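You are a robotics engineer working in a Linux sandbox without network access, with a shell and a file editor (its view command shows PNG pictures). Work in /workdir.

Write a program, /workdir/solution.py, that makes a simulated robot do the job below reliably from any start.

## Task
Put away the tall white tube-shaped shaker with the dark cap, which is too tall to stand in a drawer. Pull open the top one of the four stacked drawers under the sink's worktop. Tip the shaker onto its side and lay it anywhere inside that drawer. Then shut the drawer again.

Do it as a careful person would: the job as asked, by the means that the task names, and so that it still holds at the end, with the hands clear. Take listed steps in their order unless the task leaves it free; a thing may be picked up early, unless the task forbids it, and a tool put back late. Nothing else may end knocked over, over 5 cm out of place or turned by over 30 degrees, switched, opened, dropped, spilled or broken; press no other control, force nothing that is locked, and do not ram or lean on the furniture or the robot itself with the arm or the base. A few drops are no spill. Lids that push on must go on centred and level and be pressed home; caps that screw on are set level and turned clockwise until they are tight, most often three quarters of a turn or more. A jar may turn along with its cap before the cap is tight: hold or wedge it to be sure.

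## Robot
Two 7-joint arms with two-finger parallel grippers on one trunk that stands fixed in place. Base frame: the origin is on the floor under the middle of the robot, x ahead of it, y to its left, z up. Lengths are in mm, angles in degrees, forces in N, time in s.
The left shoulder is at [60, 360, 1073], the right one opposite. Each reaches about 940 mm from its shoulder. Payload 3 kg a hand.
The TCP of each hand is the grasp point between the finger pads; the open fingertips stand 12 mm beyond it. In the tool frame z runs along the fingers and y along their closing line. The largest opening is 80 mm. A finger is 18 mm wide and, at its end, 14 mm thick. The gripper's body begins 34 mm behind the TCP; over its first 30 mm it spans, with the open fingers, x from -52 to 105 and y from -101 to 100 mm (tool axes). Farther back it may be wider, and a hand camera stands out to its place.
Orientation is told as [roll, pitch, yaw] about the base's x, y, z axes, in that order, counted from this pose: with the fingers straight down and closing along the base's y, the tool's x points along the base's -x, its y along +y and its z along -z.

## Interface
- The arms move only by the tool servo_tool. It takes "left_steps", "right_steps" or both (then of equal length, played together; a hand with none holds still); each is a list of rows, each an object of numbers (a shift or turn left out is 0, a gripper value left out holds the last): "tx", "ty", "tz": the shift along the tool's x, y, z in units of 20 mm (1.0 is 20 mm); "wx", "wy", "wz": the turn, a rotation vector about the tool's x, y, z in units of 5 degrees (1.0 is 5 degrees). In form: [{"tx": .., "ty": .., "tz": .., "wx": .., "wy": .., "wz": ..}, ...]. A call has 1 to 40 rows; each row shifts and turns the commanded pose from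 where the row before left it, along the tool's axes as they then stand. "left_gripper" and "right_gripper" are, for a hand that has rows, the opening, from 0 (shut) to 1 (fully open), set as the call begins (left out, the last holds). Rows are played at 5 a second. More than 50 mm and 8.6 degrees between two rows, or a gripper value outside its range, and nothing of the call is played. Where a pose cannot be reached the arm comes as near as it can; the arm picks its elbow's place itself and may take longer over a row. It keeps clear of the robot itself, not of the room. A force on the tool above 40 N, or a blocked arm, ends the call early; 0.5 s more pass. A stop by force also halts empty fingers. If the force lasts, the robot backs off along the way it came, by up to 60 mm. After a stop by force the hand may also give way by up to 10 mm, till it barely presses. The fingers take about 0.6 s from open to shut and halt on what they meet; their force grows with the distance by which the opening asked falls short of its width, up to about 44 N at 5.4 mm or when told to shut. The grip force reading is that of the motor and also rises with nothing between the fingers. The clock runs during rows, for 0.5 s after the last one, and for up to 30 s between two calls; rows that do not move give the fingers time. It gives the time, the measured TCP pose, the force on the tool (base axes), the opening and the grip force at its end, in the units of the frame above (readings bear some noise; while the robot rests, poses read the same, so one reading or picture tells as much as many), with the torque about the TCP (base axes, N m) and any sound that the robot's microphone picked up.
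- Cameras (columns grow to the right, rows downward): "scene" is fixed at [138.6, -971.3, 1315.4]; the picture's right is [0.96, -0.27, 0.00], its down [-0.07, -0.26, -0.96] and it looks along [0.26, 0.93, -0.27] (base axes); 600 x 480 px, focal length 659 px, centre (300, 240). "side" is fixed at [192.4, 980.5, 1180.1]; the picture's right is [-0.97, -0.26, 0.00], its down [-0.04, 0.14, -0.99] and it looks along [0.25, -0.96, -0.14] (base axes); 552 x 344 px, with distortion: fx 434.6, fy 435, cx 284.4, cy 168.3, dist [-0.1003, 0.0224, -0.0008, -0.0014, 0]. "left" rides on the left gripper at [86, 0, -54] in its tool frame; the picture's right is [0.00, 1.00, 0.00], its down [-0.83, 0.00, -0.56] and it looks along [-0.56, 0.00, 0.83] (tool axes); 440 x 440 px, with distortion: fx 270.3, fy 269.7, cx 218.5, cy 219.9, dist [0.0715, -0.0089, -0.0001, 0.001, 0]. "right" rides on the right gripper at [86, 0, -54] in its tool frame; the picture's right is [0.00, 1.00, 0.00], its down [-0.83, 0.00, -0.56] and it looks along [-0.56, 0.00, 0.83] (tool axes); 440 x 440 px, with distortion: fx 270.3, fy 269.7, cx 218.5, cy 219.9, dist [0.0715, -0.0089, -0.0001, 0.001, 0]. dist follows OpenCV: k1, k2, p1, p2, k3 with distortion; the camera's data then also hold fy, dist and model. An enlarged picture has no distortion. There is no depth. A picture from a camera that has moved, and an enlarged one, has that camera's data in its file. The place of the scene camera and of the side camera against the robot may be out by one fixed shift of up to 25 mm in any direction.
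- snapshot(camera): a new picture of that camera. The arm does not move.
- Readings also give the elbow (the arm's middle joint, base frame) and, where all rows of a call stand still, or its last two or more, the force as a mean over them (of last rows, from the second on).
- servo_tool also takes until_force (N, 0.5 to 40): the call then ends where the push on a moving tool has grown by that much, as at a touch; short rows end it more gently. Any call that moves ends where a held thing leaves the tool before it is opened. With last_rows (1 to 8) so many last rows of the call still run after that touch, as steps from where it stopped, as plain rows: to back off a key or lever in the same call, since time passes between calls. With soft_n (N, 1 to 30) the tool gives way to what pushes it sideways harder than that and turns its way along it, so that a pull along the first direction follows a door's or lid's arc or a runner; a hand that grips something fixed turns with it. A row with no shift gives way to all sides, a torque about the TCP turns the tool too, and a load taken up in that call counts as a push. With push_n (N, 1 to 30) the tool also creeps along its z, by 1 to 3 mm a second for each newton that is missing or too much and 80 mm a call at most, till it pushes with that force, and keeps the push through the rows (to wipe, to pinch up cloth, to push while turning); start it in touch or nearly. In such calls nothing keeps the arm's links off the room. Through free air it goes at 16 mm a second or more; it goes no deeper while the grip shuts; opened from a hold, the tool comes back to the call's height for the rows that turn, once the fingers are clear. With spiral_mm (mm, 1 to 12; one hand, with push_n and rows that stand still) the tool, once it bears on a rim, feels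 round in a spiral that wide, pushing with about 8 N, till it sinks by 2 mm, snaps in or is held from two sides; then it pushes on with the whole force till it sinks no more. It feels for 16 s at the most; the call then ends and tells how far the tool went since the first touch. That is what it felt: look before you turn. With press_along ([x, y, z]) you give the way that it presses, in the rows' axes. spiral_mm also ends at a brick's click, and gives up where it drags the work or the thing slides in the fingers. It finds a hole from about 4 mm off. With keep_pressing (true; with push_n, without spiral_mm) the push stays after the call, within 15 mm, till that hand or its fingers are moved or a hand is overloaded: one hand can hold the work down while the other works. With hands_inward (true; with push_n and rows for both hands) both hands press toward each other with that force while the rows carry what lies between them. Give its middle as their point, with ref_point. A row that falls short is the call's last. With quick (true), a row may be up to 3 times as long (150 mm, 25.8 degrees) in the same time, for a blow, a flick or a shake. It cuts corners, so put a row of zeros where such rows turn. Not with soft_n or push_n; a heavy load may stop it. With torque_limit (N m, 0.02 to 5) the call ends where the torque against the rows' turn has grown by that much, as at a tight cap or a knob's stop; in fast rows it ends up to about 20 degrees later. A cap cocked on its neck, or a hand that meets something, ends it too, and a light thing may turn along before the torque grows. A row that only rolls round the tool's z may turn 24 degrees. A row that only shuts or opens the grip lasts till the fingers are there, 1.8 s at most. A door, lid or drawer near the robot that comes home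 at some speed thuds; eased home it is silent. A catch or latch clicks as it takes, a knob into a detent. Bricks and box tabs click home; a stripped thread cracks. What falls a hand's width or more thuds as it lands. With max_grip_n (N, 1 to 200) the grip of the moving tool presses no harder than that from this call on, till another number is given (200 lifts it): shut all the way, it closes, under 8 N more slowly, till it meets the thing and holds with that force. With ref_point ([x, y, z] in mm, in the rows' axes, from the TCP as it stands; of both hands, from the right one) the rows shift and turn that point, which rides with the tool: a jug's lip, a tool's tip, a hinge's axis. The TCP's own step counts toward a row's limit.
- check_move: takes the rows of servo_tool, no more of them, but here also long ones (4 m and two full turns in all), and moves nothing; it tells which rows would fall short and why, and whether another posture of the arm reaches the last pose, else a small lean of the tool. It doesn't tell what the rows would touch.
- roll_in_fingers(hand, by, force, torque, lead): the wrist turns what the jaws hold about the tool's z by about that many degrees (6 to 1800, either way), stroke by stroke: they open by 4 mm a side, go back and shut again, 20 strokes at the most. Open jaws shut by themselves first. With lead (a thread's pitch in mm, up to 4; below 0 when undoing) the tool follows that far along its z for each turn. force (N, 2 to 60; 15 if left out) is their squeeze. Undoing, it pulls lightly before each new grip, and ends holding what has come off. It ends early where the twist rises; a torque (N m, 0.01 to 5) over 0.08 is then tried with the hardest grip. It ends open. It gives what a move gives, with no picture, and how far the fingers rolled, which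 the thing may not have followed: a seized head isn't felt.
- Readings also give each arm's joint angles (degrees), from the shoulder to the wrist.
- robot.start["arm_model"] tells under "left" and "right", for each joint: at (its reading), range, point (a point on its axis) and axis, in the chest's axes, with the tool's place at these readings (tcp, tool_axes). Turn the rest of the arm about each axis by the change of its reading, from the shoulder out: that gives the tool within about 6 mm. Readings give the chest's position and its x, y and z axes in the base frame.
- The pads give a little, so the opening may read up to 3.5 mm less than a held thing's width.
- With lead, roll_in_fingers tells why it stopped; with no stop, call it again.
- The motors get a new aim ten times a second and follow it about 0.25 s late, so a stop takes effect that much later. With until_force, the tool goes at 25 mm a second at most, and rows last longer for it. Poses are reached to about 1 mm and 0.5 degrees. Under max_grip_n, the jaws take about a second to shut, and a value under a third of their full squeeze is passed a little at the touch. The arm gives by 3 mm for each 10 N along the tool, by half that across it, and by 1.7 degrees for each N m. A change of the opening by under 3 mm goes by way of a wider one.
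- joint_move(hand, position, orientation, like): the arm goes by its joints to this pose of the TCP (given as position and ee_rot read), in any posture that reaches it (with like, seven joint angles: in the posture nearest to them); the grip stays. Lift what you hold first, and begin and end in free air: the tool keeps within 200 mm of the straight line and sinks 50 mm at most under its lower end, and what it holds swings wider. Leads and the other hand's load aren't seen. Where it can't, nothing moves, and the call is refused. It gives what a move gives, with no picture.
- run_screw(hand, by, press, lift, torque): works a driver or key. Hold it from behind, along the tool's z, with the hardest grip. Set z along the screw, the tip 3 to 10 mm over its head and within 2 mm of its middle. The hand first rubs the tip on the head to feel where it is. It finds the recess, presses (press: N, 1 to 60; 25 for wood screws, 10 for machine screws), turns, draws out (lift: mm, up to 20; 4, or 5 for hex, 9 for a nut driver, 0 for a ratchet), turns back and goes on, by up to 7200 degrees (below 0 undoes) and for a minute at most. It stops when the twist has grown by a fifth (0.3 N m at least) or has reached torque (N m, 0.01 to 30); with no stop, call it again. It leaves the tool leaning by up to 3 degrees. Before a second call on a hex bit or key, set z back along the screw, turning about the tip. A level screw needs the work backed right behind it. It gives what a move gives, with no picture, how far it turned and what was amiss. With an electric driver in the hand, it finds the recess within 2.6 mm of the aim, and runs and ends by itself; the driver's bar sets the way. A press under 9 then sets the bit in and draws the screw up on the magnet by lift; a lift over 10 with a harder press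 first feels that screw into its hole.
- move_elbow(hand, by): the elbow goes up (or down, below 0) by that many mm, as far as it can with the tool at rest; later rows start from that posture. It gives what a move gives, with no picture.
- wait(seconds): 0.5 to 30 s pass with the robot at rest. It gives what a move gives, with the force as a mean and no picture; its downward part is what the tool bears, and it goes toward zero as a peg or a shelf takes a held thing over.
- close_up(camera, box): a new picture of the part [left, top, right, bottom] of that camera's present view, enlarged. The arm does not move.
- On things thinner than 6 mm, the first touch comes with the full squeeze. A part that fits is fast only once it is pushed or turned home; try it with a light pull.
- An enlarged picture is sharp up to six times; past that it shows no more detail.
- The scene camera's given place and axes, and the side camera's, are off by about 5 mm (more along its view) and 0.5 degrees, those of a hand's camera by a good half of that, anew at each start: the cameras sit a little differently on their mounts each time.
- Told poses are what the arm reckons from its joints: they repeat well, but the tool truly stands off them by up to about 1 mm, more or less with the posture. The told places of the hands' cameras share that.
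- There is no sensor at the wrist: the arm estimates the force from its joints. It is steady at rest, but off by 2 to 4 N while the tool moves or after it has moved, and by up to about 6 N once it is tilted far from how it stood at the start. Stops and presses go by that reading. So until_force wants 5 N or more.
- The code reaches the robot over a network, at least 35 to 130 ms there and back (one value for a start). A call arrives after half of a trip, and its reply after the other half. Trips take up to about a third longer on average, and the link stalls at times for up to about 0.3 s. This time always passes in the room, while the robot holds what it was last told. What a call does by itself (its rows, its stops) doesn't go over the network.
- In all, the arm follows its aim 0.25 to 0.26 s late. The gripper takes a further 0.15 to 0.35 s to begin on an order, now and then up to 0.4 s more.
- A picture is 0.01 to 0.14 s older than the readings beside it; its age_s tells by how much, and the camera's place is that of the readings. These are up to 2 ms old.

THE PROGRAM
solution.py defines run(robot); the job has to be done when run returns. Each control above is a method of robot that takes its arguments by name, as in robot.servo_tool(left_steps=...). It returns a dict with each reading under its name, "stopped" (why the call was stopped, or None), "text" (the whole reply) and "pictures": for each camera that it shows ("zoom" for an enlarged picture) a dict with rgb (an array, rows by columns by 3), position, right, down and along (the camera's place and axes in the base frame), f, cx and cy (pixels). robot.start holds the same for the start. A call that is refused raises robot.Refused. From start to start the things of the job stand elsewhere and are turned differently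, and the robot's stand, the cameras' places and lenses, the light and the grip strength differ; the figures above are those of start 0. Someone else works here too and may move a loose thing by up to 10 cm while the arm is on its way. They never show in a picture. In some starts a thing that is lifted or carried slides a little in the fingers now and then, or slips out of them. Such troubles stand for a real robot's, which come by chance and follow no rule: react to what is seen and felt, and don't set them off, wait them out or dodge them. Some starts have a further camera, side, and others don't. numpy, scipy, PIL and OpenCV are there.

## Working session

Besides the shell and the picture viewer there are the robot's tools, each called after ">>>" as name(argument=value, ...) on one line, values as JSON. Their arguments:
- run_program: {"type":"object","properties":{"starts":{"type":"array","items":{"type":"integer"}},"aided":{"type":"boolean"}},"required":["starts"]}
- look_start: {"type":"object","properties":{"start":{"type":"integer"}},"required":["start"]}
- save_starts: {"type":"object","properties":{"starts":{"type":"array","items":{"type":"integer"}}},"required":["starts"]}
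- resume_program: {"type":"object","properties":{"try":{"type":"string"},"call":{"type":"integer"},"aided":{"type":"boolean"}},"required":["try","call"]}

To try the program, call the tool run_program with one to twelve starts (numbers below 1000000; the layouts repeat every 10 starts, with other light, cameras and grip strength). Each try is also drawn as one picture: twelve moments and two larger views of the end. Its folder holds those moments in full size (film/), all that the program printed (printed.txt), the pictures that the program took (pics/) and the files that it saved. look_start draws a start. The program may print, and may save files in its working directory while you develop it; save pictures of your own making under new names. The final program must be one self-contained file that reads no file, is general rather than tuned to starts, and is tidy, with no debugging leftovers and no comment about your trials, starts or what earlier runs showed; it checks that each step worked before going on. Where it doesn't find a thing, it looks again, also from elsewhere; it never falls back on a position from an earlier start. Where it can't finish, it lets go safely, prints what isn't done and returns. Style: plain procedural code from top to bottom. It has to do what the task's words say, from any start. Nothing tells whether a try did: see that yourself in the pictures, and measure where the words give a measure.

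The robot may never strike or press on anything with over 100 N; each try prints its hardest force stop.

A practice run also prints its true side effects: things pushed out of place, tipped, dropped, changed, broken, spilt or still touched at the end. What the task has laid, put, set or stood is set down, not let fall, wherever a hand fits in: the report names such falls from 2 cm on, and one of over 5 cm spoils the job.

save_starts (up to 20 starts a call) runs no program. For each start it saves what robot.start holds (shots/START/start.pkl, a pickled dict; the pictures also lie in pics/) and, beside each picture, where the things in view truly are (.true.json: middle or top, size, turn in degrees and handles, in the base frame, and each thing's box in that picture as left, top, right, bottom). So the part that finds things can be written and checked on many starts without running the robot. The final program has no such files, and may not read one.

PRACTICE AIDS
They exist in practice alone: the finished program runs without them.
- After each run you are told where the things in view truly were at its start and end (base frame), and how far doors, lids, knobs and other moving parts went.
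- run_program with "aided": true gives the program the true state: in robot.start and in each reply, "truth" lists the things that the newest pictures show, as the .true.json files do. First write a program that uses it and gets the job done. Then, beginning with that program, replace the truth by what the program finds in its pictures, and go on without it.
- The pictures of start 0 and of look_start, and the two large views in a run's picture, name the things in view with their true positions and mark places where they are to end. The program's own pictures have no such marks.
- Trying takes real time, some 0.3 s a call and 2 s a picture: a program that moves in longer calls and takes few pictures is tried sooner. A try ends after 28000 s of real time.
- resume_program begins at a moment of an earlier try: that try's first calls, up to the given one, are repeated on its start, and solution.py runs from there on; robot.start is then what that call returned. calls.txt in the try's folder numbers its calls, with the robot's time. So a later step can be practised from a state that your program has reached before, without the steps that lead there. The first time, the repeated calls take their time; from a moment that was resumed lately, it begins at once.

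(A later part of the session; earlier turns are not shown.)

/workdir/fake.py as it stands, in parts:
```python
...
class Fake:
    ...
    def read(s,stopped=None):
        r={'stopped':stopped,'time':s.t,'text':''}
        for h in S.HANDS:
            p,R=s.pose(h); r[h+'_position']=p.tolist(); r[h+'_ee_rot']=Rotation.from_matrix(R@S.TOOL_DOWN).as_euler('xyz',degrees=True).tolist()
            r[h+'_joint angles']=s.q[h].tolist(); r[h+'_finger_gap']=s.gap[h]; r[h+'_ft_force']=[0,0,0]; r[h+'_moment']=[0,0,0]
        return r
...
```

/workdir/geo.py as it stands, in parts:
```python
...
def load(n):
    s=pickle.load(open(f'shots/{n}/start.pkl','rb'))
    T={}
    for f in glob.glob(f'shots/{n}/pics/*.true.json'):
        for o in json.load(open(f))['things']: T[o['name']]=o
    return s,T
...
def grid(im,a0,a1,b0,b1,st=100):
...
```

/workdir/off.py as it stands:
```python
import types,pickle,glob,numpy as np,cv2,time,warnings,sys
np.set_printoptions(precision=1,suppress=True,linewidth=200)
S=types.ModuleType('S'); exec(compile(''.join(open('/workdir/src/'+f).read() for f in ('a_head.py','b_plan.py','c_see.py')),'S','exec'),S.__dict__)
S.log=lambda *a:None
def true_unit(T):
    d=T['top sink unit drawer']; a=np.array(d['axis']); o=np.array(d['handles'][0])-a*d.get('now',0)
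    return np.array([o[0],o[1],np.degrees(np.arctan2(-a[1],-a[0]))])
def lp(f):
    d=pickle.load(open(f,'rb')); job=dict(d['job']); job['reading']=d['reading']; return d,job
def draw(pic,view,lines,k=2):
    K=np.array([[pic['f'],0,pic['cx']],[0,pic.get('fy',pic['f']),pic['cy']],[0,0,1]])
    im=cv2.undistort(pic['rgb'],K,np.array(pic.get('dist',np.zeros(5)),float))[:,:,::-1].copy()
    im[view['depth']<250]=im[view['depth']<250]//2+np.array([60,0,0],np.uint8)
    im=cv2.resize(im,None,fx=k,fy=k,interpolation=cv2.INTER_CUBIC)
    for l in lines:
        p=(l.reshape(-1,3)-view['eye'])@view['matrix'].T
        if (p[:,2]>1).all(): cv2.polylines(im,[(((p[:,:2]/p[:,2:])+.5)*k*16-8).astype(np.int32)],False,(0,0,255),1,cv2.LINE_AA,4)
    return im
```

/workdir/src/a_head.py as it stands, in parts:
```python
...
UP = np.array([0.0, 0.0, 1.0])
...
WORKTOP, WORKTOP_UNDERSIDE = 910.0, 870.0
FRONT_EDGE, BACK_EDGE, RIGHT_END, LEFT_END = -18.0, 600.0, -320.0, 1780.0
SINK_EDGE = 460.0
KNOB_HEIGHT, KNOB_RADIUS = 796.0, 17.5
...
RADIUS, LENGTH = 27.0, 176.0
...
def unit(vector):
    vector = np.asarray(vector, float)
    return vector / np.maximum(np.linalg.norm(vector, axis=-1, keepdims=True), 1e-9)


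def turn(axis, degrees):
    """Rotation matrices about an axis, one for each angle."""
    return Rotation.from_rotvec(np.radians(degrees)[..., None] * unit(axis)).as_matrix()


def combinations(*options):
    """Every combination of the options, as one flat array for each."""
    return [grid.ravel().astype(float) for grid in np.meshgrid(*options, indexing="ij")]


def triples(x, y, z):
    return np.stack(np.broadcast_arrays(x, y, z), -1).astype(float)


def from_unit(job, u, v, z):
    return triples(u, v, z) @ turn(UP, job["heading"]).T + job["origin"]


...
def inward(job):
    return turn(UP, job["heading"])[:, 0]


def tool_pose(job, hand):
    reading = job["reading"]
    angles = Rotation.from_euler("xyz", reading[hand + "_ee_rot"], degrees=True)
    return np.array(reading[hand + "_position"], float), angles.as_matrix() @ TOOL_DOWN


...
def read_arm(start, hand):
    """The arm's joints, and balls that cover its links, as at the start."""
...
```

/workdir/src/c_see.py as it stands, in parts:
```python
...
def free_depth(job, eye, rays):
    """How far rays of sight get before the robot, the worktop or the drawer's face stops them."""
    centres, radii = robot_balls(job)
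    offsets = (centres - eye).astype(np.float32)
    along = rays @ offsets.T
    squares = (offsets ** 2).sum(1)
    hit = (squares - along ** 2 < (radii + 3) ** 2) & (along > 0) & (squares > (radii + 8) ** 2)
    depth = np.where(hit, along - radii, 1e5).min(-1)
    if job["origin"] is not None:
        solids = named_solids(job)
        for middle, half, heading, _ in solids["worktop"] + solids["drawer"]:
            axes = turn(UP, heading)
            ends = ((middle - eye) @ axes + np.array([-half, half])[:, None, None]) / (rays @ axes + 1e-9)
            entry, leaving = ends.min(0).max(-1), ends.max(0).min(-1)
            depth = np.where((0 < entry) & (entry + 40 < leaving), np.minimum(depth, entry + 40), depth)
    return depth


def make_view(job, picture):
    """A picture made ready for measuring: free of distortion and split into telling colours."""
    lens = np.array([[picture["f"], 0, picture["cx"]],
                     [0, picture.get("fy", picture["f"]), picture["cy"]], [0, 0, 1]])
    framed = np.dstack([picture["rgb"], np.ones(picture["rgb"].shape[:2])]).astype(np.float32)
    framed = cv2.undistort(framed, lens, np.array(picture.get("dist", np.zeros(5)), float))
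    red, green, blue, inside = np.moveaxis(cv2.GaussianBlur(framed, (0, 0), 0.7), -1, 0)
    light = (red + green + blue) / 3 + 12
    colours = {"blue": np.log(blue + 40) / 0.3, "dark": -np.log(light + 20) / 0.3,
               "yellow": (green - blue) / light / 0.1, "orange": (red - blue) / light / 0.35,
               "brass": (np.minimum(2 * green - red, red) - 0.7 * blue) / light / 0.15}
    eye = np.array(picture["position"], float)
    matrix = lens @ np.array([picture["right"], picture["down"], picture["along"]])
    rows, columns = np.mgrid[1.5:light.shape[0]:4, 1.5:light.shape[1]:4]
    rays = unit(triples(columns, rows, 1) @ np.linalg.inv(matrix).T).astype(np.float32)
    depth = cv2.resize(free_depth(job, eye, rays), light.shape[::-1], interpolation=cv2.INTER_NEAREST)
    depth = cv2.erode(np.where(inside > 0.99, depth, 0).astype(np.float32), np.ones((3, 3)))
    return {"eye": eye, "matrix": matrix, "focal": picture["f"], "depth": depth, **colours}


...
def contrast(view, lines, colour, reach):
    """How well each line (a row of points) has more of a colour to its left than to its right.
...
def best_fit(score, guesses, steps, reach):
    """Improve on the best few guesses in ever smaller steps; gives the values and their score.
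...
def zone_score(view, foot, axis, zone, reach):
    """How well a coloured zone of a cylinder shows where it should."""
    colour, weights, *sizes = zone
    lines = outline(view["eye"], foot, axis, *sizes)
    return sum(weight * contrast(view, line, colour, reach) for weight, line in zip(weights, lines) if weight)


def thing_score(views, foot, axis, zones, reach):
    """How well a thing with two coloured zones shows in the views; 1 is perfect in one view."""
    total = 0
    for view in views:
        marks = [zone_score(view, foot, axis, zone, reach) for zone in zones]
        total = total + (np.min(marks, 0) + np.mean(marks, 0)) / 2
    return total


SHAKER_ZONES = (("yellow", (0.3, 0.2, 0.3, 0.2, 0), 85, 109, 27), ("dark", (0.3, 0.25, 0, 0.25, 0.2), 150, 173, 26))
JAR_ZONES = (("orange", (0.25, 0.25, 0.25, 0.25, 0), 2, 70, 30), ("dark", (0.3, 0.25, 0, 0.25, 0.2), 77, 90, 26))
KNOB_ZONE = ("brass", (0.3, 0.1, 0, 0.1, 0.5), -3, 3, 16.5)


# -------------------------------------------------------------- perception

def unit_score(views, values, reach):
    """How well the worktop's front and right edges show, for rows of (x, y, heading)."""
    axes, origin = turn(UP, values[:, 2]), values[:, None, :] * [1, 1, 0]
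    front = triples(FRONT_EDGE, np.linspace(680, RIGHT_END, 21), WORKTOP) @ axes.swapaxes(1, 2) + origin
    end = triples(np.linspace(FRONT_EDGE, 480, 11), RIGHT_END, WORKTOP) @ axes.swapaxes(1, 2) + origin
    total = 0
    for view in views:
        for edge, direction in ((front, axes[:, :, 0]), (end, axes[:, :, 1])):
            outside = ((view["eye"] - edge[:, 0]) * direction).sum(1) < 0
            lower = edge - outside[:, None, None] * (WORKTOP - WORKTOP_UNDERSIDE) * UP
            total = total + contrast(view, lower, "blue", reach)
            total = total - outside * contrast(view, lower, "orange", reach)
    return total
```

```bash
cd /workdir && cat > t5.py <<'EOF'
from off import *
import geo
h,u,v=S.combinations(range(-90,91,5),range(250,1151,40),range(-800,801,50))
G=np.c_[np.einsum('nij,nj->ni',S.turn(S.UP,h)[:,:2,:2],np.c_[u,v]),h]
for n in range(20):
    s,T=geo.load(n); t=time.time()
    job={'reading':s,'arms':{h:S.read_arm(s,h) for h in S.HANDS},'origin':None}
    V={c:S.make_view(job,p) for c,p in s['pictures'].items()}; out=[]
    for cs in (('scene','left','right'),('left','right')):
        views=[V[c] for c in cs]; f=lambda x,r:S.unit_score(views,x,r)
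        val,sc=S.best_fit(f,G,(35,35,4),35); tr=true_unit(T)
        far=(np.linalg.norm(G[:,:2]-tr[:2],axis=1)>230)|(abs(G[:,2]-tr[2])>18)
        v2,s2=S.best_fit(f,G[far],(35,35,4),35)
        out+=[val-tr,'%.2f'%sc,'alt',(v2-tr).round(),'%.2f'%s2,'|']
    print(n,*out)
for r in sorted(glob.glob('runs/00[567]_*')):
    ds=[lp(f) for f in sorted(glob.glob(r+'/0[12]_survey*'))]; tr=true_unit(ds[0][0]['truth'])
    views=[S.make_view({**j,'origin':None},d['pic']) for d,j in ds]; out=[]
    for vs in (views,views[:1],views[1:]):
        G=tr+np.c_[tuple(S.combinations(range(-83,84,10),range(-83,84,10),np.arange(-4.3,4.4,1)))]
        val,sc=S.best_fit(lambda x,r:S.unit_score(vs,x,r),G,(8,8,1),10); e=val-tr; e[:2]=e[:2]@S.turn(S.UP,tr[2])[:2,:2]
        out+=[e,'%.2f'%sc]
    print(r[-7:],*out)
EOF
python3 t5.py
```

```text
0 [-0.8 -3.6  0. ] 4.90 alt [ -0. 172.   1.] 4.14 | [ 1.6 -3.6 -0.1] 2.95 alt [   2. -209.    0.] 2.05 |
1 [-1.4  1.9 -0.3] 5.80 alt [ -1. 255.  -0.] 4.20 | [-2.2  2.9 -0.1] 2.93 alt [ -3. 246.   0.] 2.35 |
2 [-4.4 -6.8  0.9] 4.05 alt [ 157. -171.    1.] 3.07 | [-1.  -3.8  0.3] 2.04 alt [ 262. -282.   -2.] 1.43 |
3 [-2.6 -1.7  0.4] 3.93 alt [ -4. 254.   1.] 2.44 | [-1.7 -1.   0.2] 1.58 alt [166. 217.  12.] 0.89 |
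4 [ 4.9 24.8  0.6] 3.50 alt [  3. 234.   1.] 2.43 | [ 3.8 -1.1 -0. ] 2.40 alt [   5. -222.    0.] 1.77 |
5 [-8.9  2.  -0.9] 4.45 alt [-121.  117.   -1.] 3.48 | [-4.4  1.6 -0.3] 2.60 alt [ 278. -294.   -1.] 1.57 |
6 [ 1.9  0.8 -0. ] 4.24 alt [  -1. -246.   -1.] 2.74 | [ 1.4  2.3 -0.3] 3.57 alt [  3. 147.  -1.] 2.30 |
7 [10.1  0.5 -0.2] 5.56 alt [ 11. 228.  -0.] 3.60 | [ 1.4 -1.4 -0.3] 2.82 alt [  3. 238.  -0.] 1.53 |
8 [ 1.7 -0.9 -0.2] 4.31 alt [203. 200.  -0.] 3.49 | [156.8 154.9  -0.1] 2.12 alt [138. 136.  -0.] 2.03 |
9 [ 4.4 -3.4 -0.2] 4.89 alt [  7. 297.  -1.] 4.53 | [ 2.4 -5.4  0.1] 2.75 alt [  1. 297.   0.] 2.47 |
10 [ 0.6 -1.6  0.2] 5.38 alt [ 12. 206.  -2.] 3.60 | [-0.2  1.3 -0. ] 2.74 alt [ -1. 360.  -1.] 1.66 |
11 [-0.9 -6.8 -0. ] 6.21 alt [ -2. 240.  -0.] 4.54 | [-2.5 -2.4  0.1] 3.14 alt [ -2. 208.   1.] 2.73 |
12 [ 4.8 -8.4  0.5] 4.22 alt [ 144. -148.    0.] 2.79 | [ 4.2 -6.1  0.3] 2.40 alt [ 194. -195.    0.] 1.69 |
13 [-3.2  7.3  0.2] 5.20 alt [  -3. -199.   -0.] 3.19 | [-1.9  1.1 -0.5] 2.29 alt [   0. -191.    0.] 1.79 |
14 [ 3.4 -2.8 -0.7] 4.94 alt [  7. 253.  -1.] 3.63 | [ 3.7  4.3 -0.4] 2.06 alt [  5. 249.  -0.] 1.62 |
15 [-0.9  1.8 -0.2] 4.77 alt [-105.  106.   -0.] 3.62 | [-0.4  0.8 -0. ] 2.62 alt [ 143. -143.   -0.] 1.89 |
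16 [-0.1  3.6 -0.8] 5.34 alt [  1. 218.  -1.] 4.47 | [ 0.8  0.6 -0.5] 3.55 alt [  3. 228.   0.] 2.43 |
17 [-8.9 -4.7  0.3] 3.98 alt [270. 159. -84.] 2.97 | [ 0.1  4.  -0.4] 2.14 alt [  -1. -209.   -0.] 1.49 |
18 [-7.7 -4.3 -0.5] 3.87 alt [134. 136.  -0.] 2.83 | [132.9 132.5  -0.2] 1.48 alt [132. 132.  -0.] 1.48 |
19 [-4.9 -4.  -0.3] 5.45 alt [ -3. 309.  -0.] 3.77 | [-0.5 -5.8 -0.1] 3.09 alt [  0. 285.  -0.] 2.48 |
_start0 [ 1.  -2.5  0.2] 5.32 [ 0.7 -4.  -0. ] 2.46 [ 1.1 -2.5  0.2] 2.97
_start1 [-3.9 -1.2  0.1] 5.46 [-3.3  6.5  0. ] 2.65 [-5.4 -2.1  0.1] 2.93
_start2 [-5.4 -2.4  0. ] 5.06 [-3.4  2.2  0.1] 2.48 [-18.7  -7.1  -0.2] 3.28
_start3 [-2.3 21.7 -0.1] 3.54 [-1.8 19.8 -0. ] 2.33 [-2.9 -3.5  0.1] 1.94
_start4 [ 2.5 -0.6  0.2] 4.98 [-0.9 -0.2 -0.1] 2.51 [ 4.3 -1.5  0.3] 2.52
_start5 [-6.2 -7.2  0.1] 5.31 [-6.8 -2.5  0.1] 2.26 [ -1.1 -10.   -0.2] 3.28
_start6 [-4.7 -1.1 -0.2] 4.79 [  0.3 -25.6  -0. ] 2.77 [-8.3 -1.   0.2] 2.92
_start7 [ 1.5 -3.3 -0.1] 4.30 [  2.7 -18.7  -0.2] 2.58 [-0.9 -3.1  0.4] 2.57
_start8 [ 2.  -5.8 -0.1] 3.58 [ 2.4 -9.5  0.6] 2.36 [ 2.5 -4.6 -0.4] 1.41
_start9 [ 1.7 -6.3  0. ] 5.41 [ 4.2 -1.   0.2] 2.64 [-0.1 -6.7 -0. ] 2.87
start10 [-1.3 -0.9  0.2] 5.03 [0.1 6.6 0.2] 2.35 [-2.7 -1.8  0.2] 2.86
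start11 [-2.8 -4.2 -0. ] 5.42 [-4.6 -0.3  0.1] 2.57 [-1.  -3.9 -0.2] 2.94
start12 [-1.4 -5.8  0.1] 5.63 [-1.4 -8.9  0.1] 2.41 [-5.4 -3.1 -0.2] 3.31
start13 [-1.5 -3.2  0.1] 4.68 [-2.1  4.4 -0. ] 2.31 [-0.9 -4.   0.1] 2.47
start14 [ 0.3 -0.1 -0. ] 4.96 [  1.9 -10.3  -0.1] 2.49 [-0.8  0.4  0. ] 2.82
start15 [-4.4  2.  -0.2] 5.19 [-3.9  6.9 -0.2] 2.28 [-10.1  -3.6  -0.2] 3.29
start16 [-1.7 -4.3 -0.4] 5.05 [  4.5 -15.8  -0. ] 2.69 [-6.1 -1.5 -0.2] 2.79
start17 [-2.  -0.2 -0. ] 5.04 [-1.7  0.7 -0.2] 2.41 [-2.8 -0.3  0.3] 2.70
start18 [-0.5 -5.   0.1] 4.64 [-2.8 -3.8  0. ] 2.30 [ 0.8 -5.4 -0. ] 2.41
start19 [ 0.1 -8.8 -0.1] 5.49 [ 1.9 -8.5 -0.1] 2.62 [-1.1 -9.9  0.2] 2.94
```

```bash
cd /workdir && cat > t6.py <<'EOF'
from off import *
ims=[]
for r in ('006_start3','006_start8'):
  for f in sorted(glob.glob('runs/'+r+'/0[12]_survey*')):
    d,j=lp(f); v=S.make_view(j,d['pic'])
    L=[S.from_unit(j,-18,np.linspace(680,-320,21),z) for z in (910,870)]+[S.from_unit(j,np.linspace(-18,480,11),-320,910)]
    ims.append(draw(d['pic'],v,L,2))
    if r=='006_start3':
        tr=true_unit(d['truth']); print([(k,round(float(S.unit_score([v],(tr+[0,k,0])[None],1)[0]),2)) for k in range(-12,30,3)])
cv2.imwrite('v/a.png',cv2.resize(np.vstack([np.hstack(ims[:2]),np.hstack(ims[2:])]),None,fx=.8,fy=.8,interpolation=cv2.INTER_AREA))
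EOF
python3 t6.py
```

```text
[(-12, 1.25), (-9, 1.22), (-6, 1.24), (-3, 1.28), (0, 1.42), (3, 1.58), (6, 1.74), (9, 1.86), (12, 2.03), (15, 2.16), (18, 2.08), (21, 2.08), (24, 2.09), (27, 1.99)]
[(-12, 1.03), (-9, 1.03), (-6, 1.31), (-3, 1.72), (0, 1.45), (3, 1.03), (6, 1.04), (9, 1.04), (12, 0.94), (15, 0.98), (18, 0.97), (21, 0.98), (24, 0.96), (27, 0.98)]
```

View /workdir/v/a.png

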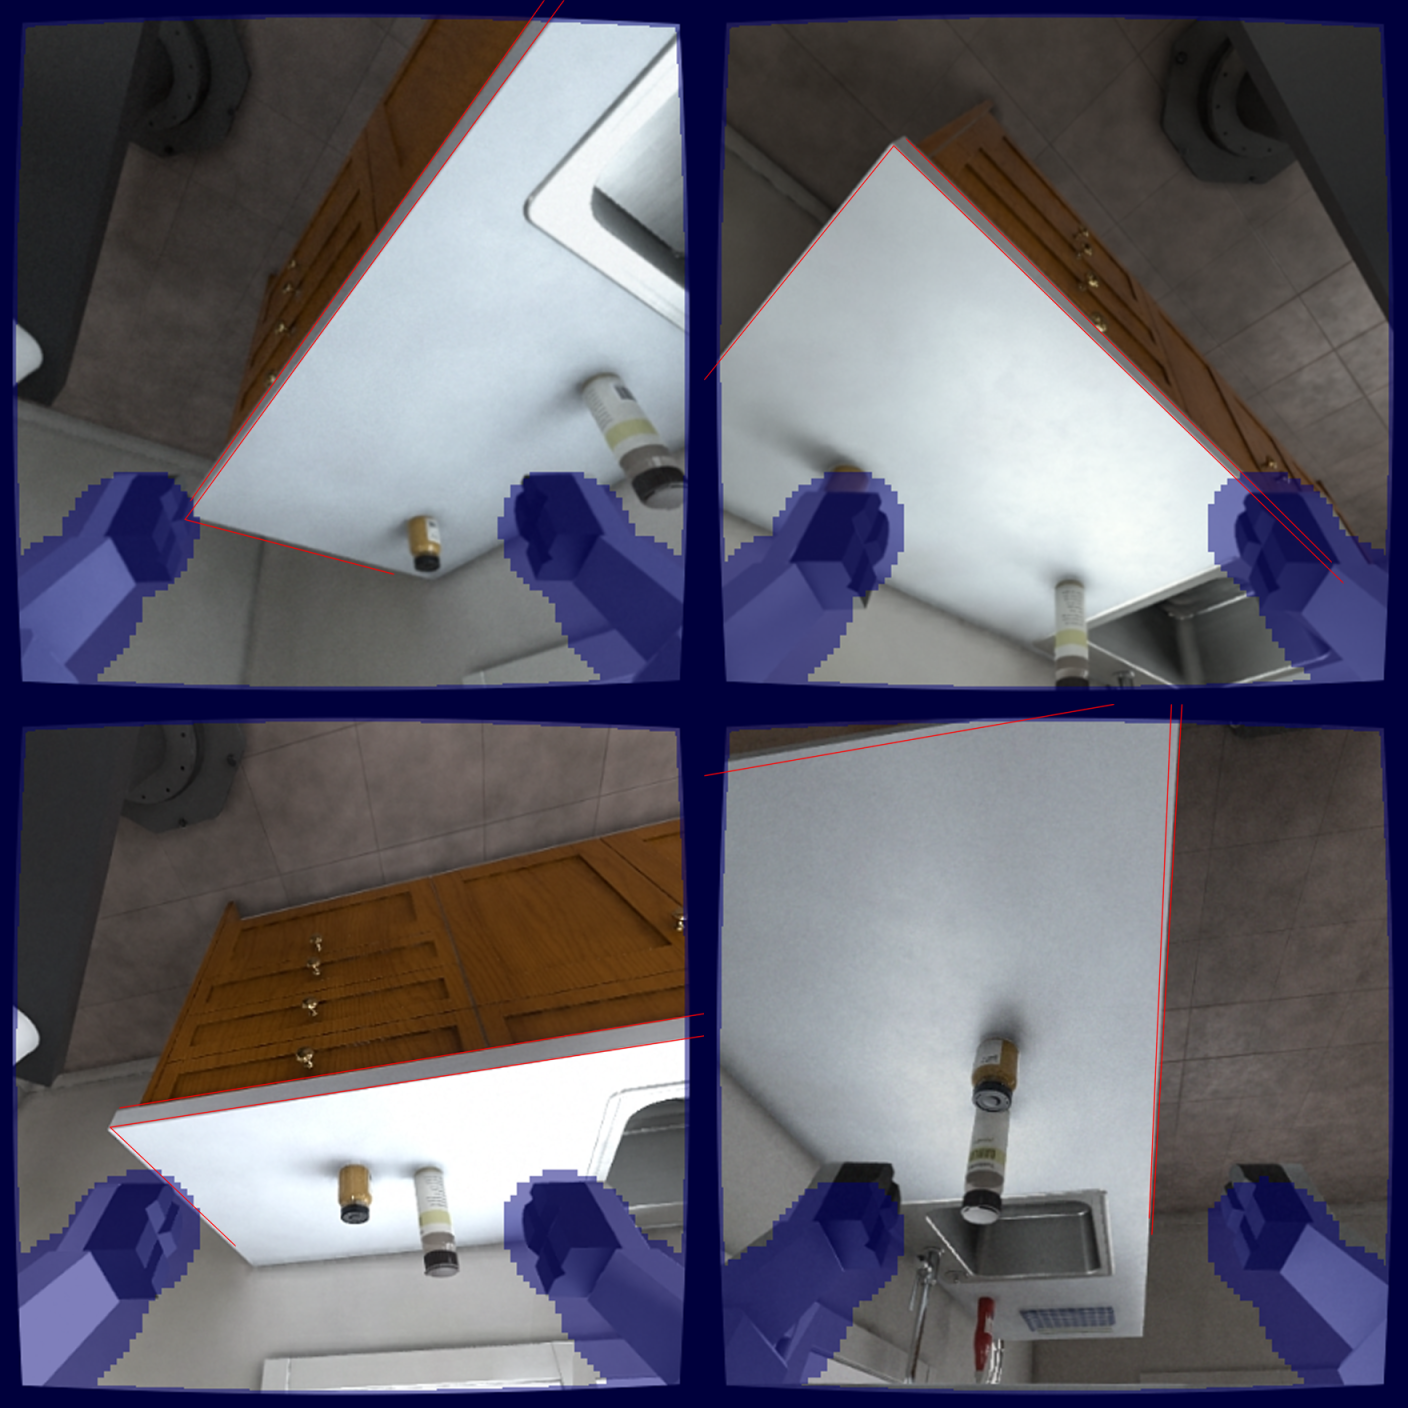

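```bash
cd /workdir && python3 - <<'EOF'
s=open('src/c_see.py').read()
a=s.index("    total = 0\n    for view in views:\n        for edge")
s=s[:a]+'''    total = 0
    for view in views:
        for edge, direction in ((front, axes[:, :, 0]), (end, axes[:, :, 1])):
            inside = ((view["eye"] - edge[:, 0]) * direction).sum(1)
            lower = edge - (inside < 0)[:, None, None] * (WORKTOP - WORKTOP_UNDERSIDE) * UP
            mark = contrast(view, lower, "blue", reach) - (inside < 0) * contrast(view, lower, "orange", reach) / 2
            steepness = np.cos(np.arctan2(inside, view["eye"][2] - WORKTOP))
            total = total + mark * steepness ** (1 if reach > 12 else 2)
    return total


def standing(job, values, floor):
    """Feet and axes of upright things, for rows of (u, v)."""
    return from_unit(job, values[:, 0], values[:, 1], floor), UP


def lying(job, values, floor):
    """Feet and axes of lying shakers, for rows of (u, v, heading) at their shoulder."""
    axis = turn(UP, values[:, 2])[:, :, 0]
    return from_unit(job, values[:, 0], values[:, 1], floor + RADIUS) - 130 * axis, axis


def search(job, views, zones, posed, floor, u, v):
    """The best fit, as (foot, axis, score), of a thing that stands or lies in a stretch of u and v."""
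    options = [np.arange(*u, 8), np.arange(*v, 8)] + [np.arange(0, 360, 20)] * (posed is lying)
    values, mark = best_fit(lambda rows, reach: thing_score(views, *posed(job, rows, floor), zones, reach),
                            np.column_stack(combinations(*options)), (7, 7, 12)[:len(options)], 7)
    foot, axis = np.broadcast_arrays(*posed(job, values[None], floor))
    return foot[0], axis[0], mark


def fit_knob(job, view, u, v):
    def score(rows, reach):
        return zone_score(view, from_unit(job, *rows.T), -inward(job), KNOB_ZONE, reach)
    guesses = np.column_stack(combinations(np.arange(*u, 4), np.arange(*v, 4), KNOB_HEIGHT + np.array([-4, 0, 4])))
    return best_fit(score, guesses, (3, 3, 2), 4)


def fit_held(job, view, hand):
    position, rotation = tool_pose(job, hand)
    def held(rows):
        axis = turn([0, 1, 0], rows[:, 2])[:, :, 0]
        return triples(0, rows[:, 3], rows[:, 1]) - rows[:, :1] * axis, axis
    def score(rows, reach):
        foot, axis = held(rows)
        foot, axis = position + foot @ rotation.T, axis @ rotation.T
        return sum(zone_score(view, foot, axis, zone, reach) * weight for zone, weight in zip(SHAKER_ZONES, (0.3, 0.7)))
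    guesses = np.column_stack(combinations(range(50, 165, 4), range(-12, 21, 4), range(-45, 46, 5), (-2, 2)))
    values, mark = best_fit(score, guesses, (3, 3, 3, 2), 3)
    foot, axis = held(values[None])
    return foot[0], axis[0], mark
'''
s=s.replace("(radii + 3) ** 2","(radii + 5) ** 2").replace("(radii + 8) ** 2","(radii + 10) ** 2")
open('src/c_see.py','w').write(s)
EOF
cat > t7.py <<'EOF'
from off import *
E=[]
for r in sorted(glob.glob('runs/00[567]_*')):
    ds=[lp(f) for f in sorted(glob.glob(r+'/0[12]_survey*'))]; T=ds[1][0]['truth']; tr=true_unit(T); j=ds[0][1]; t=time.time()
    views=[S.make_view({**j,'origin':None},d['pic']) for d,j in ds]; out=[]
    G=tr+np.c_[tuple(S.combinations(range(-83,84,10),range(-83,84,10),np.arange(-4.3,4.4,1)))]
    val,sc=S.best_fit(lambda x,r:S.unit_score(views,x,r),G,(8,8,1),10); e=val-tr; e[:2]=e[:2]@S.turn(S.UP,tr[2])[:2,:2]; E.append(e)
    out+=[e,'%.2f'%sc]
    Tl=pickle.load(open(sorted(glob.glob(r+'/*.pkl'))[-1],'rb'))['truth']
    for z,c in ((S.SHAKER_ZONES,T['garlic powder shaker']['centre']),(S.JAR_ZONES,Tl['mustard jar']['centre'])):
        out.append('|')
        for vs in (views,views[:1],views[1:]):
            f,a,m=S.search(j,vs,z,S.standing,910,(10,570),(-290,450)); out+=[int(np.linalg.norm((f-c)[:2])),'%.2f;'%m]
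    print(r[-7:],*out,'%.1fs'%(time.time()-t))
print(np.mean(E,0),np.std(E,0))
EOF
python3 t7.py
```

```text
_start0 [ 1.3 -1.6  0.1] 3.01 | 4 0.81; 4 0.77; 238 0.28; | 2 0.98; 3 0.53; 6 0.48; 0.8s
_start1 [-4.1 -1.7  0.1] 2.95 | 6 0.89; 14 0.65; 20 0.62; | 5 0.88; 10 0.52; 5 0.44; 0.8s
_start2 [-4.3 -3.2  0.1] 2.29 | 5 1.09; 8 0.79; 31 0.69; | 20 0.57; 88 0.28; 23 0.56; 0.8s
_start3 [-2.8 -2.2 -0.1] 2.54 | 7 1.04; 10 0.63; 2 0.49; | 19 0.48; 19 0.48; 521 0.16; 0.8s
_start4 [2.6 0.1 0.2] 2.79 | 10 0.69; 224 0.31; 10 0.69; | 1 0.52; 1 0.52; 496 0.26; 0.8s
_start5 [-6.8 -7.9  0.1] 2.33 | 8 0.96; 13 0.72; 16 0.72; | 7 1.02; 4 0.50; 13 0.59; 0.7s
_start6 [-5.2  0.5 -0.3] 2.07 | 9 1.20; 9 0.77; 17 0.64; | 14 0.91; 20 0.49; 17 0.57; 0.8s
_start7 [ 1.7 -1.  -0.1] 2.59 | 2 0.64; 6 0.41; 11 0.47; | 1 0.83; 14 0.52; 1 0.43; 0.7s
_start8 [ 2.1 -5.6 -0.2] 1.99 | 0 0.85; 0 0.77; 20 0.42; | 3 0.97; 6 0.64; 6 0.38; 0.8s
_start9 [ 1.5 -6.4 -0. ] 2.75 | 23 0.45; 258 0.30; 23 0.41; | 7 0.96; 8 0.54; 4 0.46; 0.9s
start10 [-1.2 -0.8  0.1] 2.96 | 5 0.93; 8 0.74; 12 0.50; | 3 0.83; 5 0.49; 3 0.41; 1.0s
start11 [-3.  -4.3 -0.1] 2.91 | 3 0.86; 6 0.59; 18 0.63; | 3 0.90; 6 0.49; 5 0.47; 0.8s
start12 [-1.2 -5.1  0.1] 2.44 | 3 1.45; 2 0.74; 8 0.73; | 4 0.83; 77 0.28; 4 0.60; 0.8s
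start13 [-1.5 -3.5  0. ] 3.00 | 3 0.72; 6 0.62; 31 0.53; | 3 0.95; 6 0.51; 6 0.51; 0.7s
start14 [ 0.4  0.6 -0.1] 3.13 | 14 0.60; 229 0.30; 14 0.60; | 2 1.02; 8 0.54; 2 0.55; 0.7s
start15 [-3.8  0.8 -0.1] 2.26 | 5 1.26; 8 0.76; 22 0.73; | 2 1.05; 7 0.52; 5 0.60; 0.7s
start16 [-0.7 -2.3 -0.3] 2.10 | 1 1.19; 7 0.72; 7 0.62; | 0 0.94; 19 0.43; 2 0.56; 0.7s
start17 [-1.9 -0.2 -0. ] 3.03 | 5 0.61; 3 0.49; 23 0.42; | 1 0.84; 2 0.45; 5 0.42; 0.7s
start18 [ 0.1 -5.2  0. ] 2.72 | 6 1.06; 10 0.73; 19 0.41; | 4 0.91; 5 0.56; 1 0.37; 0.7s
start19 [ 0.1 -8.5 -0.1] 2.80 | 15 0.66; 264 0.31; 16 0.60; | 5 1.11; 9 0.54; 4 0.59; 0.7s
[-1.3 -2.9 -0. ] [2.6 2.8 0.1]
```

```bash
cd /workdir && python3 - <<'EOF'
s=open('src/c_see.py').read()
s=s.replace('''"yellow": (green - blue) / light / 0.1,''','''"yellow": np.maximum((np.minimum(green, 2.5 * green - 1.5 * red) - blue) / light, -0.04) / 0.1,
              ''')
open('src/c_see.py','w').write(s)
s=open('src/a_head.py').read()
s=s.replace("-18.0, 600.0, -320.0, 1780.0","-19.0, 600.0, -323.0, 1780.0")
open('src/a_head.py','w').write(s)
EOF
python3 t7.py | cut -c1-70 | cut -d'|' -f2 | paste - - ; cat > t8.py <<'EOF'
from off import *
E=[];ims=[]
for r in sorted(glob.glob('runs/00[567]_*')):
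    out=[];t=time.time()
    fs=sorted(glob.glob(r+'/*near*')); hand=fs[0].split('_')[-1][:-4]
    for f in fs[:2]:
        d,j=lp(f); v=S.make_view(j,d['pic']); c=np.array(d['truth']['garlic powder shaker']['centre']); R=S.tool_pose(j,hand)[1]
        ft,a,m=S.search(j,[v],S.SHAKER_ZONES,S.standing,910,(10,570),(-290,450)); e=((ft-c)*[1,1,0])@R; out+=[e[1:],'%.2f'%m]; E.append(e)
    ls=sorted(glob.glob(r+'/*log_'+hand+'*'))
    for f in (fs[2],ls[0]):
        d,j=lp(f); v=S.make_view(j,d['pic']); p,R=S.tool_pose(j,hand); T=d['truth']
        c,tp=[np.array(T[n]['centre']) for n in ('garlic powder shaker','garlic shaker cap')]; ax=S.unit(tp-c)
        ft,a,m=S.fit_held(j,v,hand); out+=['|',ft+84*a-(c-p)@R,round(float(np.degrees(np.arcsin(a[2])-np.arcsin((ax@R)[2]))),1),'%.2f'%m]
    d,j=lp(ls[2]); v=S.make_view(j,d['pic']); T=d['truth']; c=np.array(T['garlic powder shaker']['centre'])
    ft,a,m=S.search(j,[v],S.SHAKER_ZONES,S.lying,760,(-250,60),(-240,240)); out+=['| lying',ft+84*a-c,'%.2f'%m]
    print(r[-7:],*out,'%.1fs'%(time.time()-t))
print(np.mean(E,0),np.std(E,0))
EOF
python3 t8.py
```

```text
 4 0.81; 4 0.77; 232 0.22; 	 6 0.88; 14 0.65; 20 0.62; 
 5 1.10; 7 0.78; 30 0.69; 	 7 1.04; 10 0.63; 2 0.49; 
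 10 0.69; 237 0.24; 10 0.69; 	 8 0.95; 13 0.72; 16 0.72; 
 9 1.18; 9 0.74; 17 0.64; 	 2 0.64; 7 0.45; 11 0.47; 
 0 0.85; 0 0.77; 20 0.42; 	 23 0.45; 264 0.23; 23 0.41; 
 5 0.93; 8 0.74; 12 0.50; 	 3 0.86; 6 0.59; 18 0.62; 
 3 1.44; 2 0.74; 8 0.73; 	 4 0.74; 6 0.61; 31 0.53; 
 14 0.60; 243 0.25; 14 0.60; 	 5 1.24; 9 0.75; 22 0.73; 
 2 1.18; 8 0.71; 7 0.62; 	 5 0.61; 3 0.49; 23 0.42; 
 6 1.06; 10 0.73; 8 0.41; 	 16 0.65; 3 0.21; 16 0.59; 
[-0.3  0.1 -0. ] [2.6 2.7 0.1]	
_start0 [-0.7 -2.6] 0.91 [-0.6  1.5] 0.90 | [ 0.5 -0.1 -7.4] 7.3 0.64 | [ 0.1  0.5 -4.5] 4.3 0.66 | lying [ 1.6 -0.   1. ] 0.89 1.1s
_start1 [0.1 4.4] 0.83 [0.2 4.8] 0.78 | [2.7 0.9 3. ] -0.3 0.83 | [1.4 0.8 3.1] -0.3 0.71 | lying [1.8 0.8 1. ] 0.91 1.1s
_start2 [0.3 2.9] 0.88 [0.6 2.8] 0.89 | [ 3.2  0.3 -0.8] -0.1 0.75 | [-0.2  0.  -3.4] 2.6 0.72 | lying [-1.9  0.8  1. ] 0.78 1.2s
_start3 [0.5 1.9] 0.78 [0.5 1.3] 0.89 | [-0.5  1.3  1.8] -0.1 0.82 | [-0.2  1.6 -1. ] 1.1 0.72 | lying [1.8 1.  1. ] 0.85 1.0s
_start4 [-1.2 -5.6] 0.90 [-1.  -3.9] 0.86 | [-2.2 -0.6 -2.3] 0.6 0.78 | [-3.2 -0.9 -3.2] 1.7 0.54 | lying [-1.5 -1.3  1. ] 0.78 1.1s
_start5 [-1.   0.9] 0.76 [-1.1 -1.2] 0.73 | [-24.5  -1.1   0.9] -3.5 0.56 | [ 1.5 -4.   0.1] 0.4 0.60 | lying [-2.5 -2.6  1. ] 0.82 1.1s
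_start6 [-1.5 -5.6] 0.76 [-0.9 -5.7] 0.74 | [-0.9 -0.9 -5.9] 0.4 0.55 | [-1.6 -2.1 -7.2] 2.0 0.71 | lying [-3.6  0.   1. ] 0.82 1.0s
_start7 [  0.6 -11.1] 0.71 [ 1.5 -6.8] 0.62 | [-4.5  1.7 -4.1] 0.8 0.56 | [ 3.3  1.9 31.6] -27.3 0.64 | lying [ 4.7 -2.3  1. ] 0.86 0.9s
_start8 [1.3 4.4] 0.83 [1.5 4.2] 0.79 | [2.8 1.4 3. ] 0.1 0.70 | [12.1  1.5 26.2] -22.7 0.57 | lying [-5.7  2.   1. ] 0.87 1.0s
_start9 [ 1.2 -2.8] 0.86 [ 1.1 -1.2] 0.83 | [-0.8  0.8  0.1] 0.3 0.78 | [-1.1  1.7 -1.8] 0.7 0.67 | lying [ 0.8 -2.4  1. ] 0.84 1.0s
start10 [-0.   1.1] 0.83 [-0.2 -0.7] 0.79 | [ 1.8 -0.1 -1.5] -0.0 0.73 | [-0.1  0.  -1.2] 1.4 0.64 | lying [2.  2.8 0. ] 0.81 1.0s
start11 [-2.6  1.5] 0.76 [-3.2  0. ] 0.63 | [ 1.8 -1.7 -2.2] -0.7 0.67 | [ 1.8 -2.8 -4.2] 1.0 0.58 | lying [-0.9  2.9  1. ] 0.78 1.1s
start12 [-1.9 -5.6] 0.90 [-1.7 -5. ] 0.88 | [ 0.2 -1.  -4.3] 0.5 0.74 | [-1.9 -2.3 -4.4] 2.6 0.64 | lying [ 0.8 -1.6  1. ] 0.82 1.0s
start13 [-0.6 -1.3] 0.86 [-0.6 -1.2] 0.85 | [-0.6 -1.3  0.5] 0.0 0.76 | [-2.5 -1.1 -0.9] 1.4 0.47 | lying [ 52.3 -36.1 -59. ] 0.15 1.1s
start14 [ 0.4 -6.4] 0.65 [-0.2 -0.6] 0.67 | [-4.  -0.4  0.7] 1.0 0.84 | [-3.5 -0.  -0.4] 2.0 0.63 | lying [-3.1 -2.8  1. ] 0.90 1.1s
start15 [ 1.9 -0.3] 0.76 [ 0.9 -2.3] 0.75 | [ 0.   0.8 -3.6] 0.1 0.61 | [  0.5   0.8 -17. ] 10.6 0.57 | lying [-3.   2.5  1. ] 0.81 1.1s
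start16 [ -2.  -10.4] 0.71 [-2.  -6.8] 0.78 | [-4.9 -0.9 -3.2] 1.4 0.77 | [-4.1 -2.  -4.4] 1.8 0.75 | lying [5.5 1.7 1. ] 0.87 1.0s
start17 [ 0.6 -2.9] 0.79 [ 0.6 -1.3] 0.74 | [-2.1  0.8  0.4] 0.8 0.76 | [-4.   0.1  0.3] 0.9 0.73 | lying [-0.7 -2.2  1. ] 0.83 1.0s
start18 [ 1.3 -3.8] 0.86 [ 1.3 -3.7] 0.82 | [1.5 1.3 6.6] -8.0 0.53 | [ 4.2 -0.8 38.6] -22.9 0.52 | lying [-1.1  0.4  1. ] 0.82 0.9s
start19 [ 1.8 -2.3] 0.80 [ 1.4 -0.2] 0.72 | [ 0.8  1.  -0.5] -0.6 0.67 | [-0.1  1.6 -3.3] 0.9 0.74 | lying [ 0.6 -2.   1. ] 0.84 0.8s
[ 0.  -0.1 -1.7] [0.1 1.3 3.8]
```

```bash
cd /workdir && cat > t9.py <<'EOF'
from off import *
import geo
ims=[]
for n,h in ((0,'left'),(2,'right'),(11,'left'),(15,'right'),(6,'right'),(18,'left')):
    s,T=geo.load(n); p=s['pictures'][h]
    K=np.array([[p['f'],0,p['cx']],[0,p['fy'],p['cy']],[0,0,1]]); K2=np.array([[270*4.,0,200*4],[0,270*4.,-50*4],[0,0,1]])
    m=cv2.initUndistortRectifyMap(K,np.array(p['dist']),None,K2,(480,560),cv2.CV_32FC1)
    im=cv2.remap(p['rgb'],*m,cv2.INTER_CUBIC); ims.append(geo.grid(im,-200,-200+479/4,50,50+559/4,20))
cv2.imwrite('v/a.png',np.vstack([np.hstack(ims[:3]),np.hstack(ims[3:])])[:,:,::-1])
p=s['pictures']['left']; j={'reading':s}; P,R=S.tool_pose(j,'left'); print((p['position']-P)@R, 100*np.array([p['right'],p['down'],p['along']])@R)
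EOF
python3 t9.py
```

```text
Traceback (most recent call last):
  File "/workdir/t9.py", line 8, in <module>
    im=cv2.remap(p['rgb'],*m,cv2.INTER_CUBIC); ims.append(geo.grid(im,-200,-200+479/4,50,50+559/4,20))
                                                          ~~~~~~~~^^^^^^^^^^^^^^^^^^^^^^^^^^^^^^^^^^^
  File "/workdir/geo.py", line 35, in grid
    x=int(round((a-a0)/(a1-a0)*(w-1))); im[::4,x]=(0,255,0); cv2.putText(im,str(a),(x+1,10),0,0.35,(255,0,255))
                                        ~~^^^^^^^
IndexError: index 480 is out of bounds for axis 1 with size 480
```

View /workdir/v/a.png

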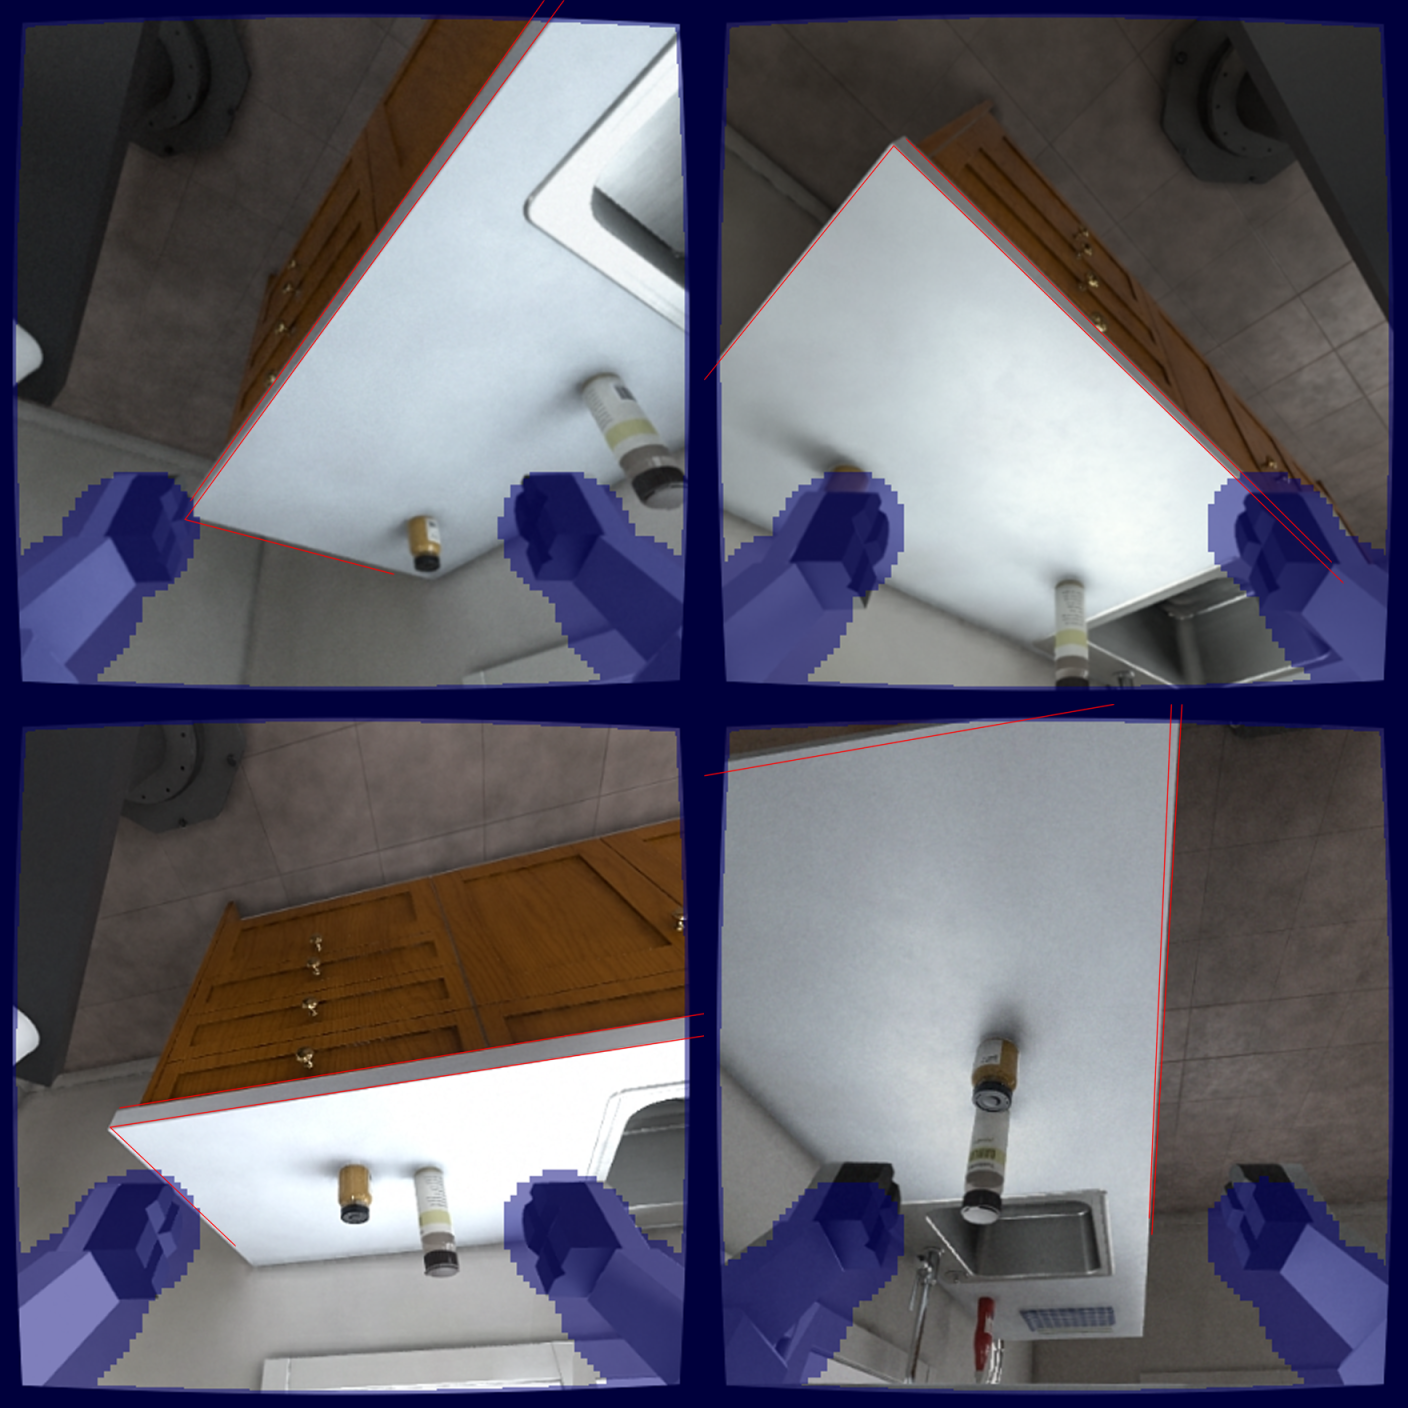

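```bash
cd /workdir && sed -i 's/-200+479\/4,50,50+559\/4,20/-200+483\/4,50,50+563\/4,20/; s/(480,560)/(484,564)/' t9.py && python3 t9.py
```

```text
[ 86.5  -0.7 -54.5] [[ -0.1 100.    0.1]
 [-82.7  -0.1 -56.2]
 [-56.2  -0.1  82.7]]
```

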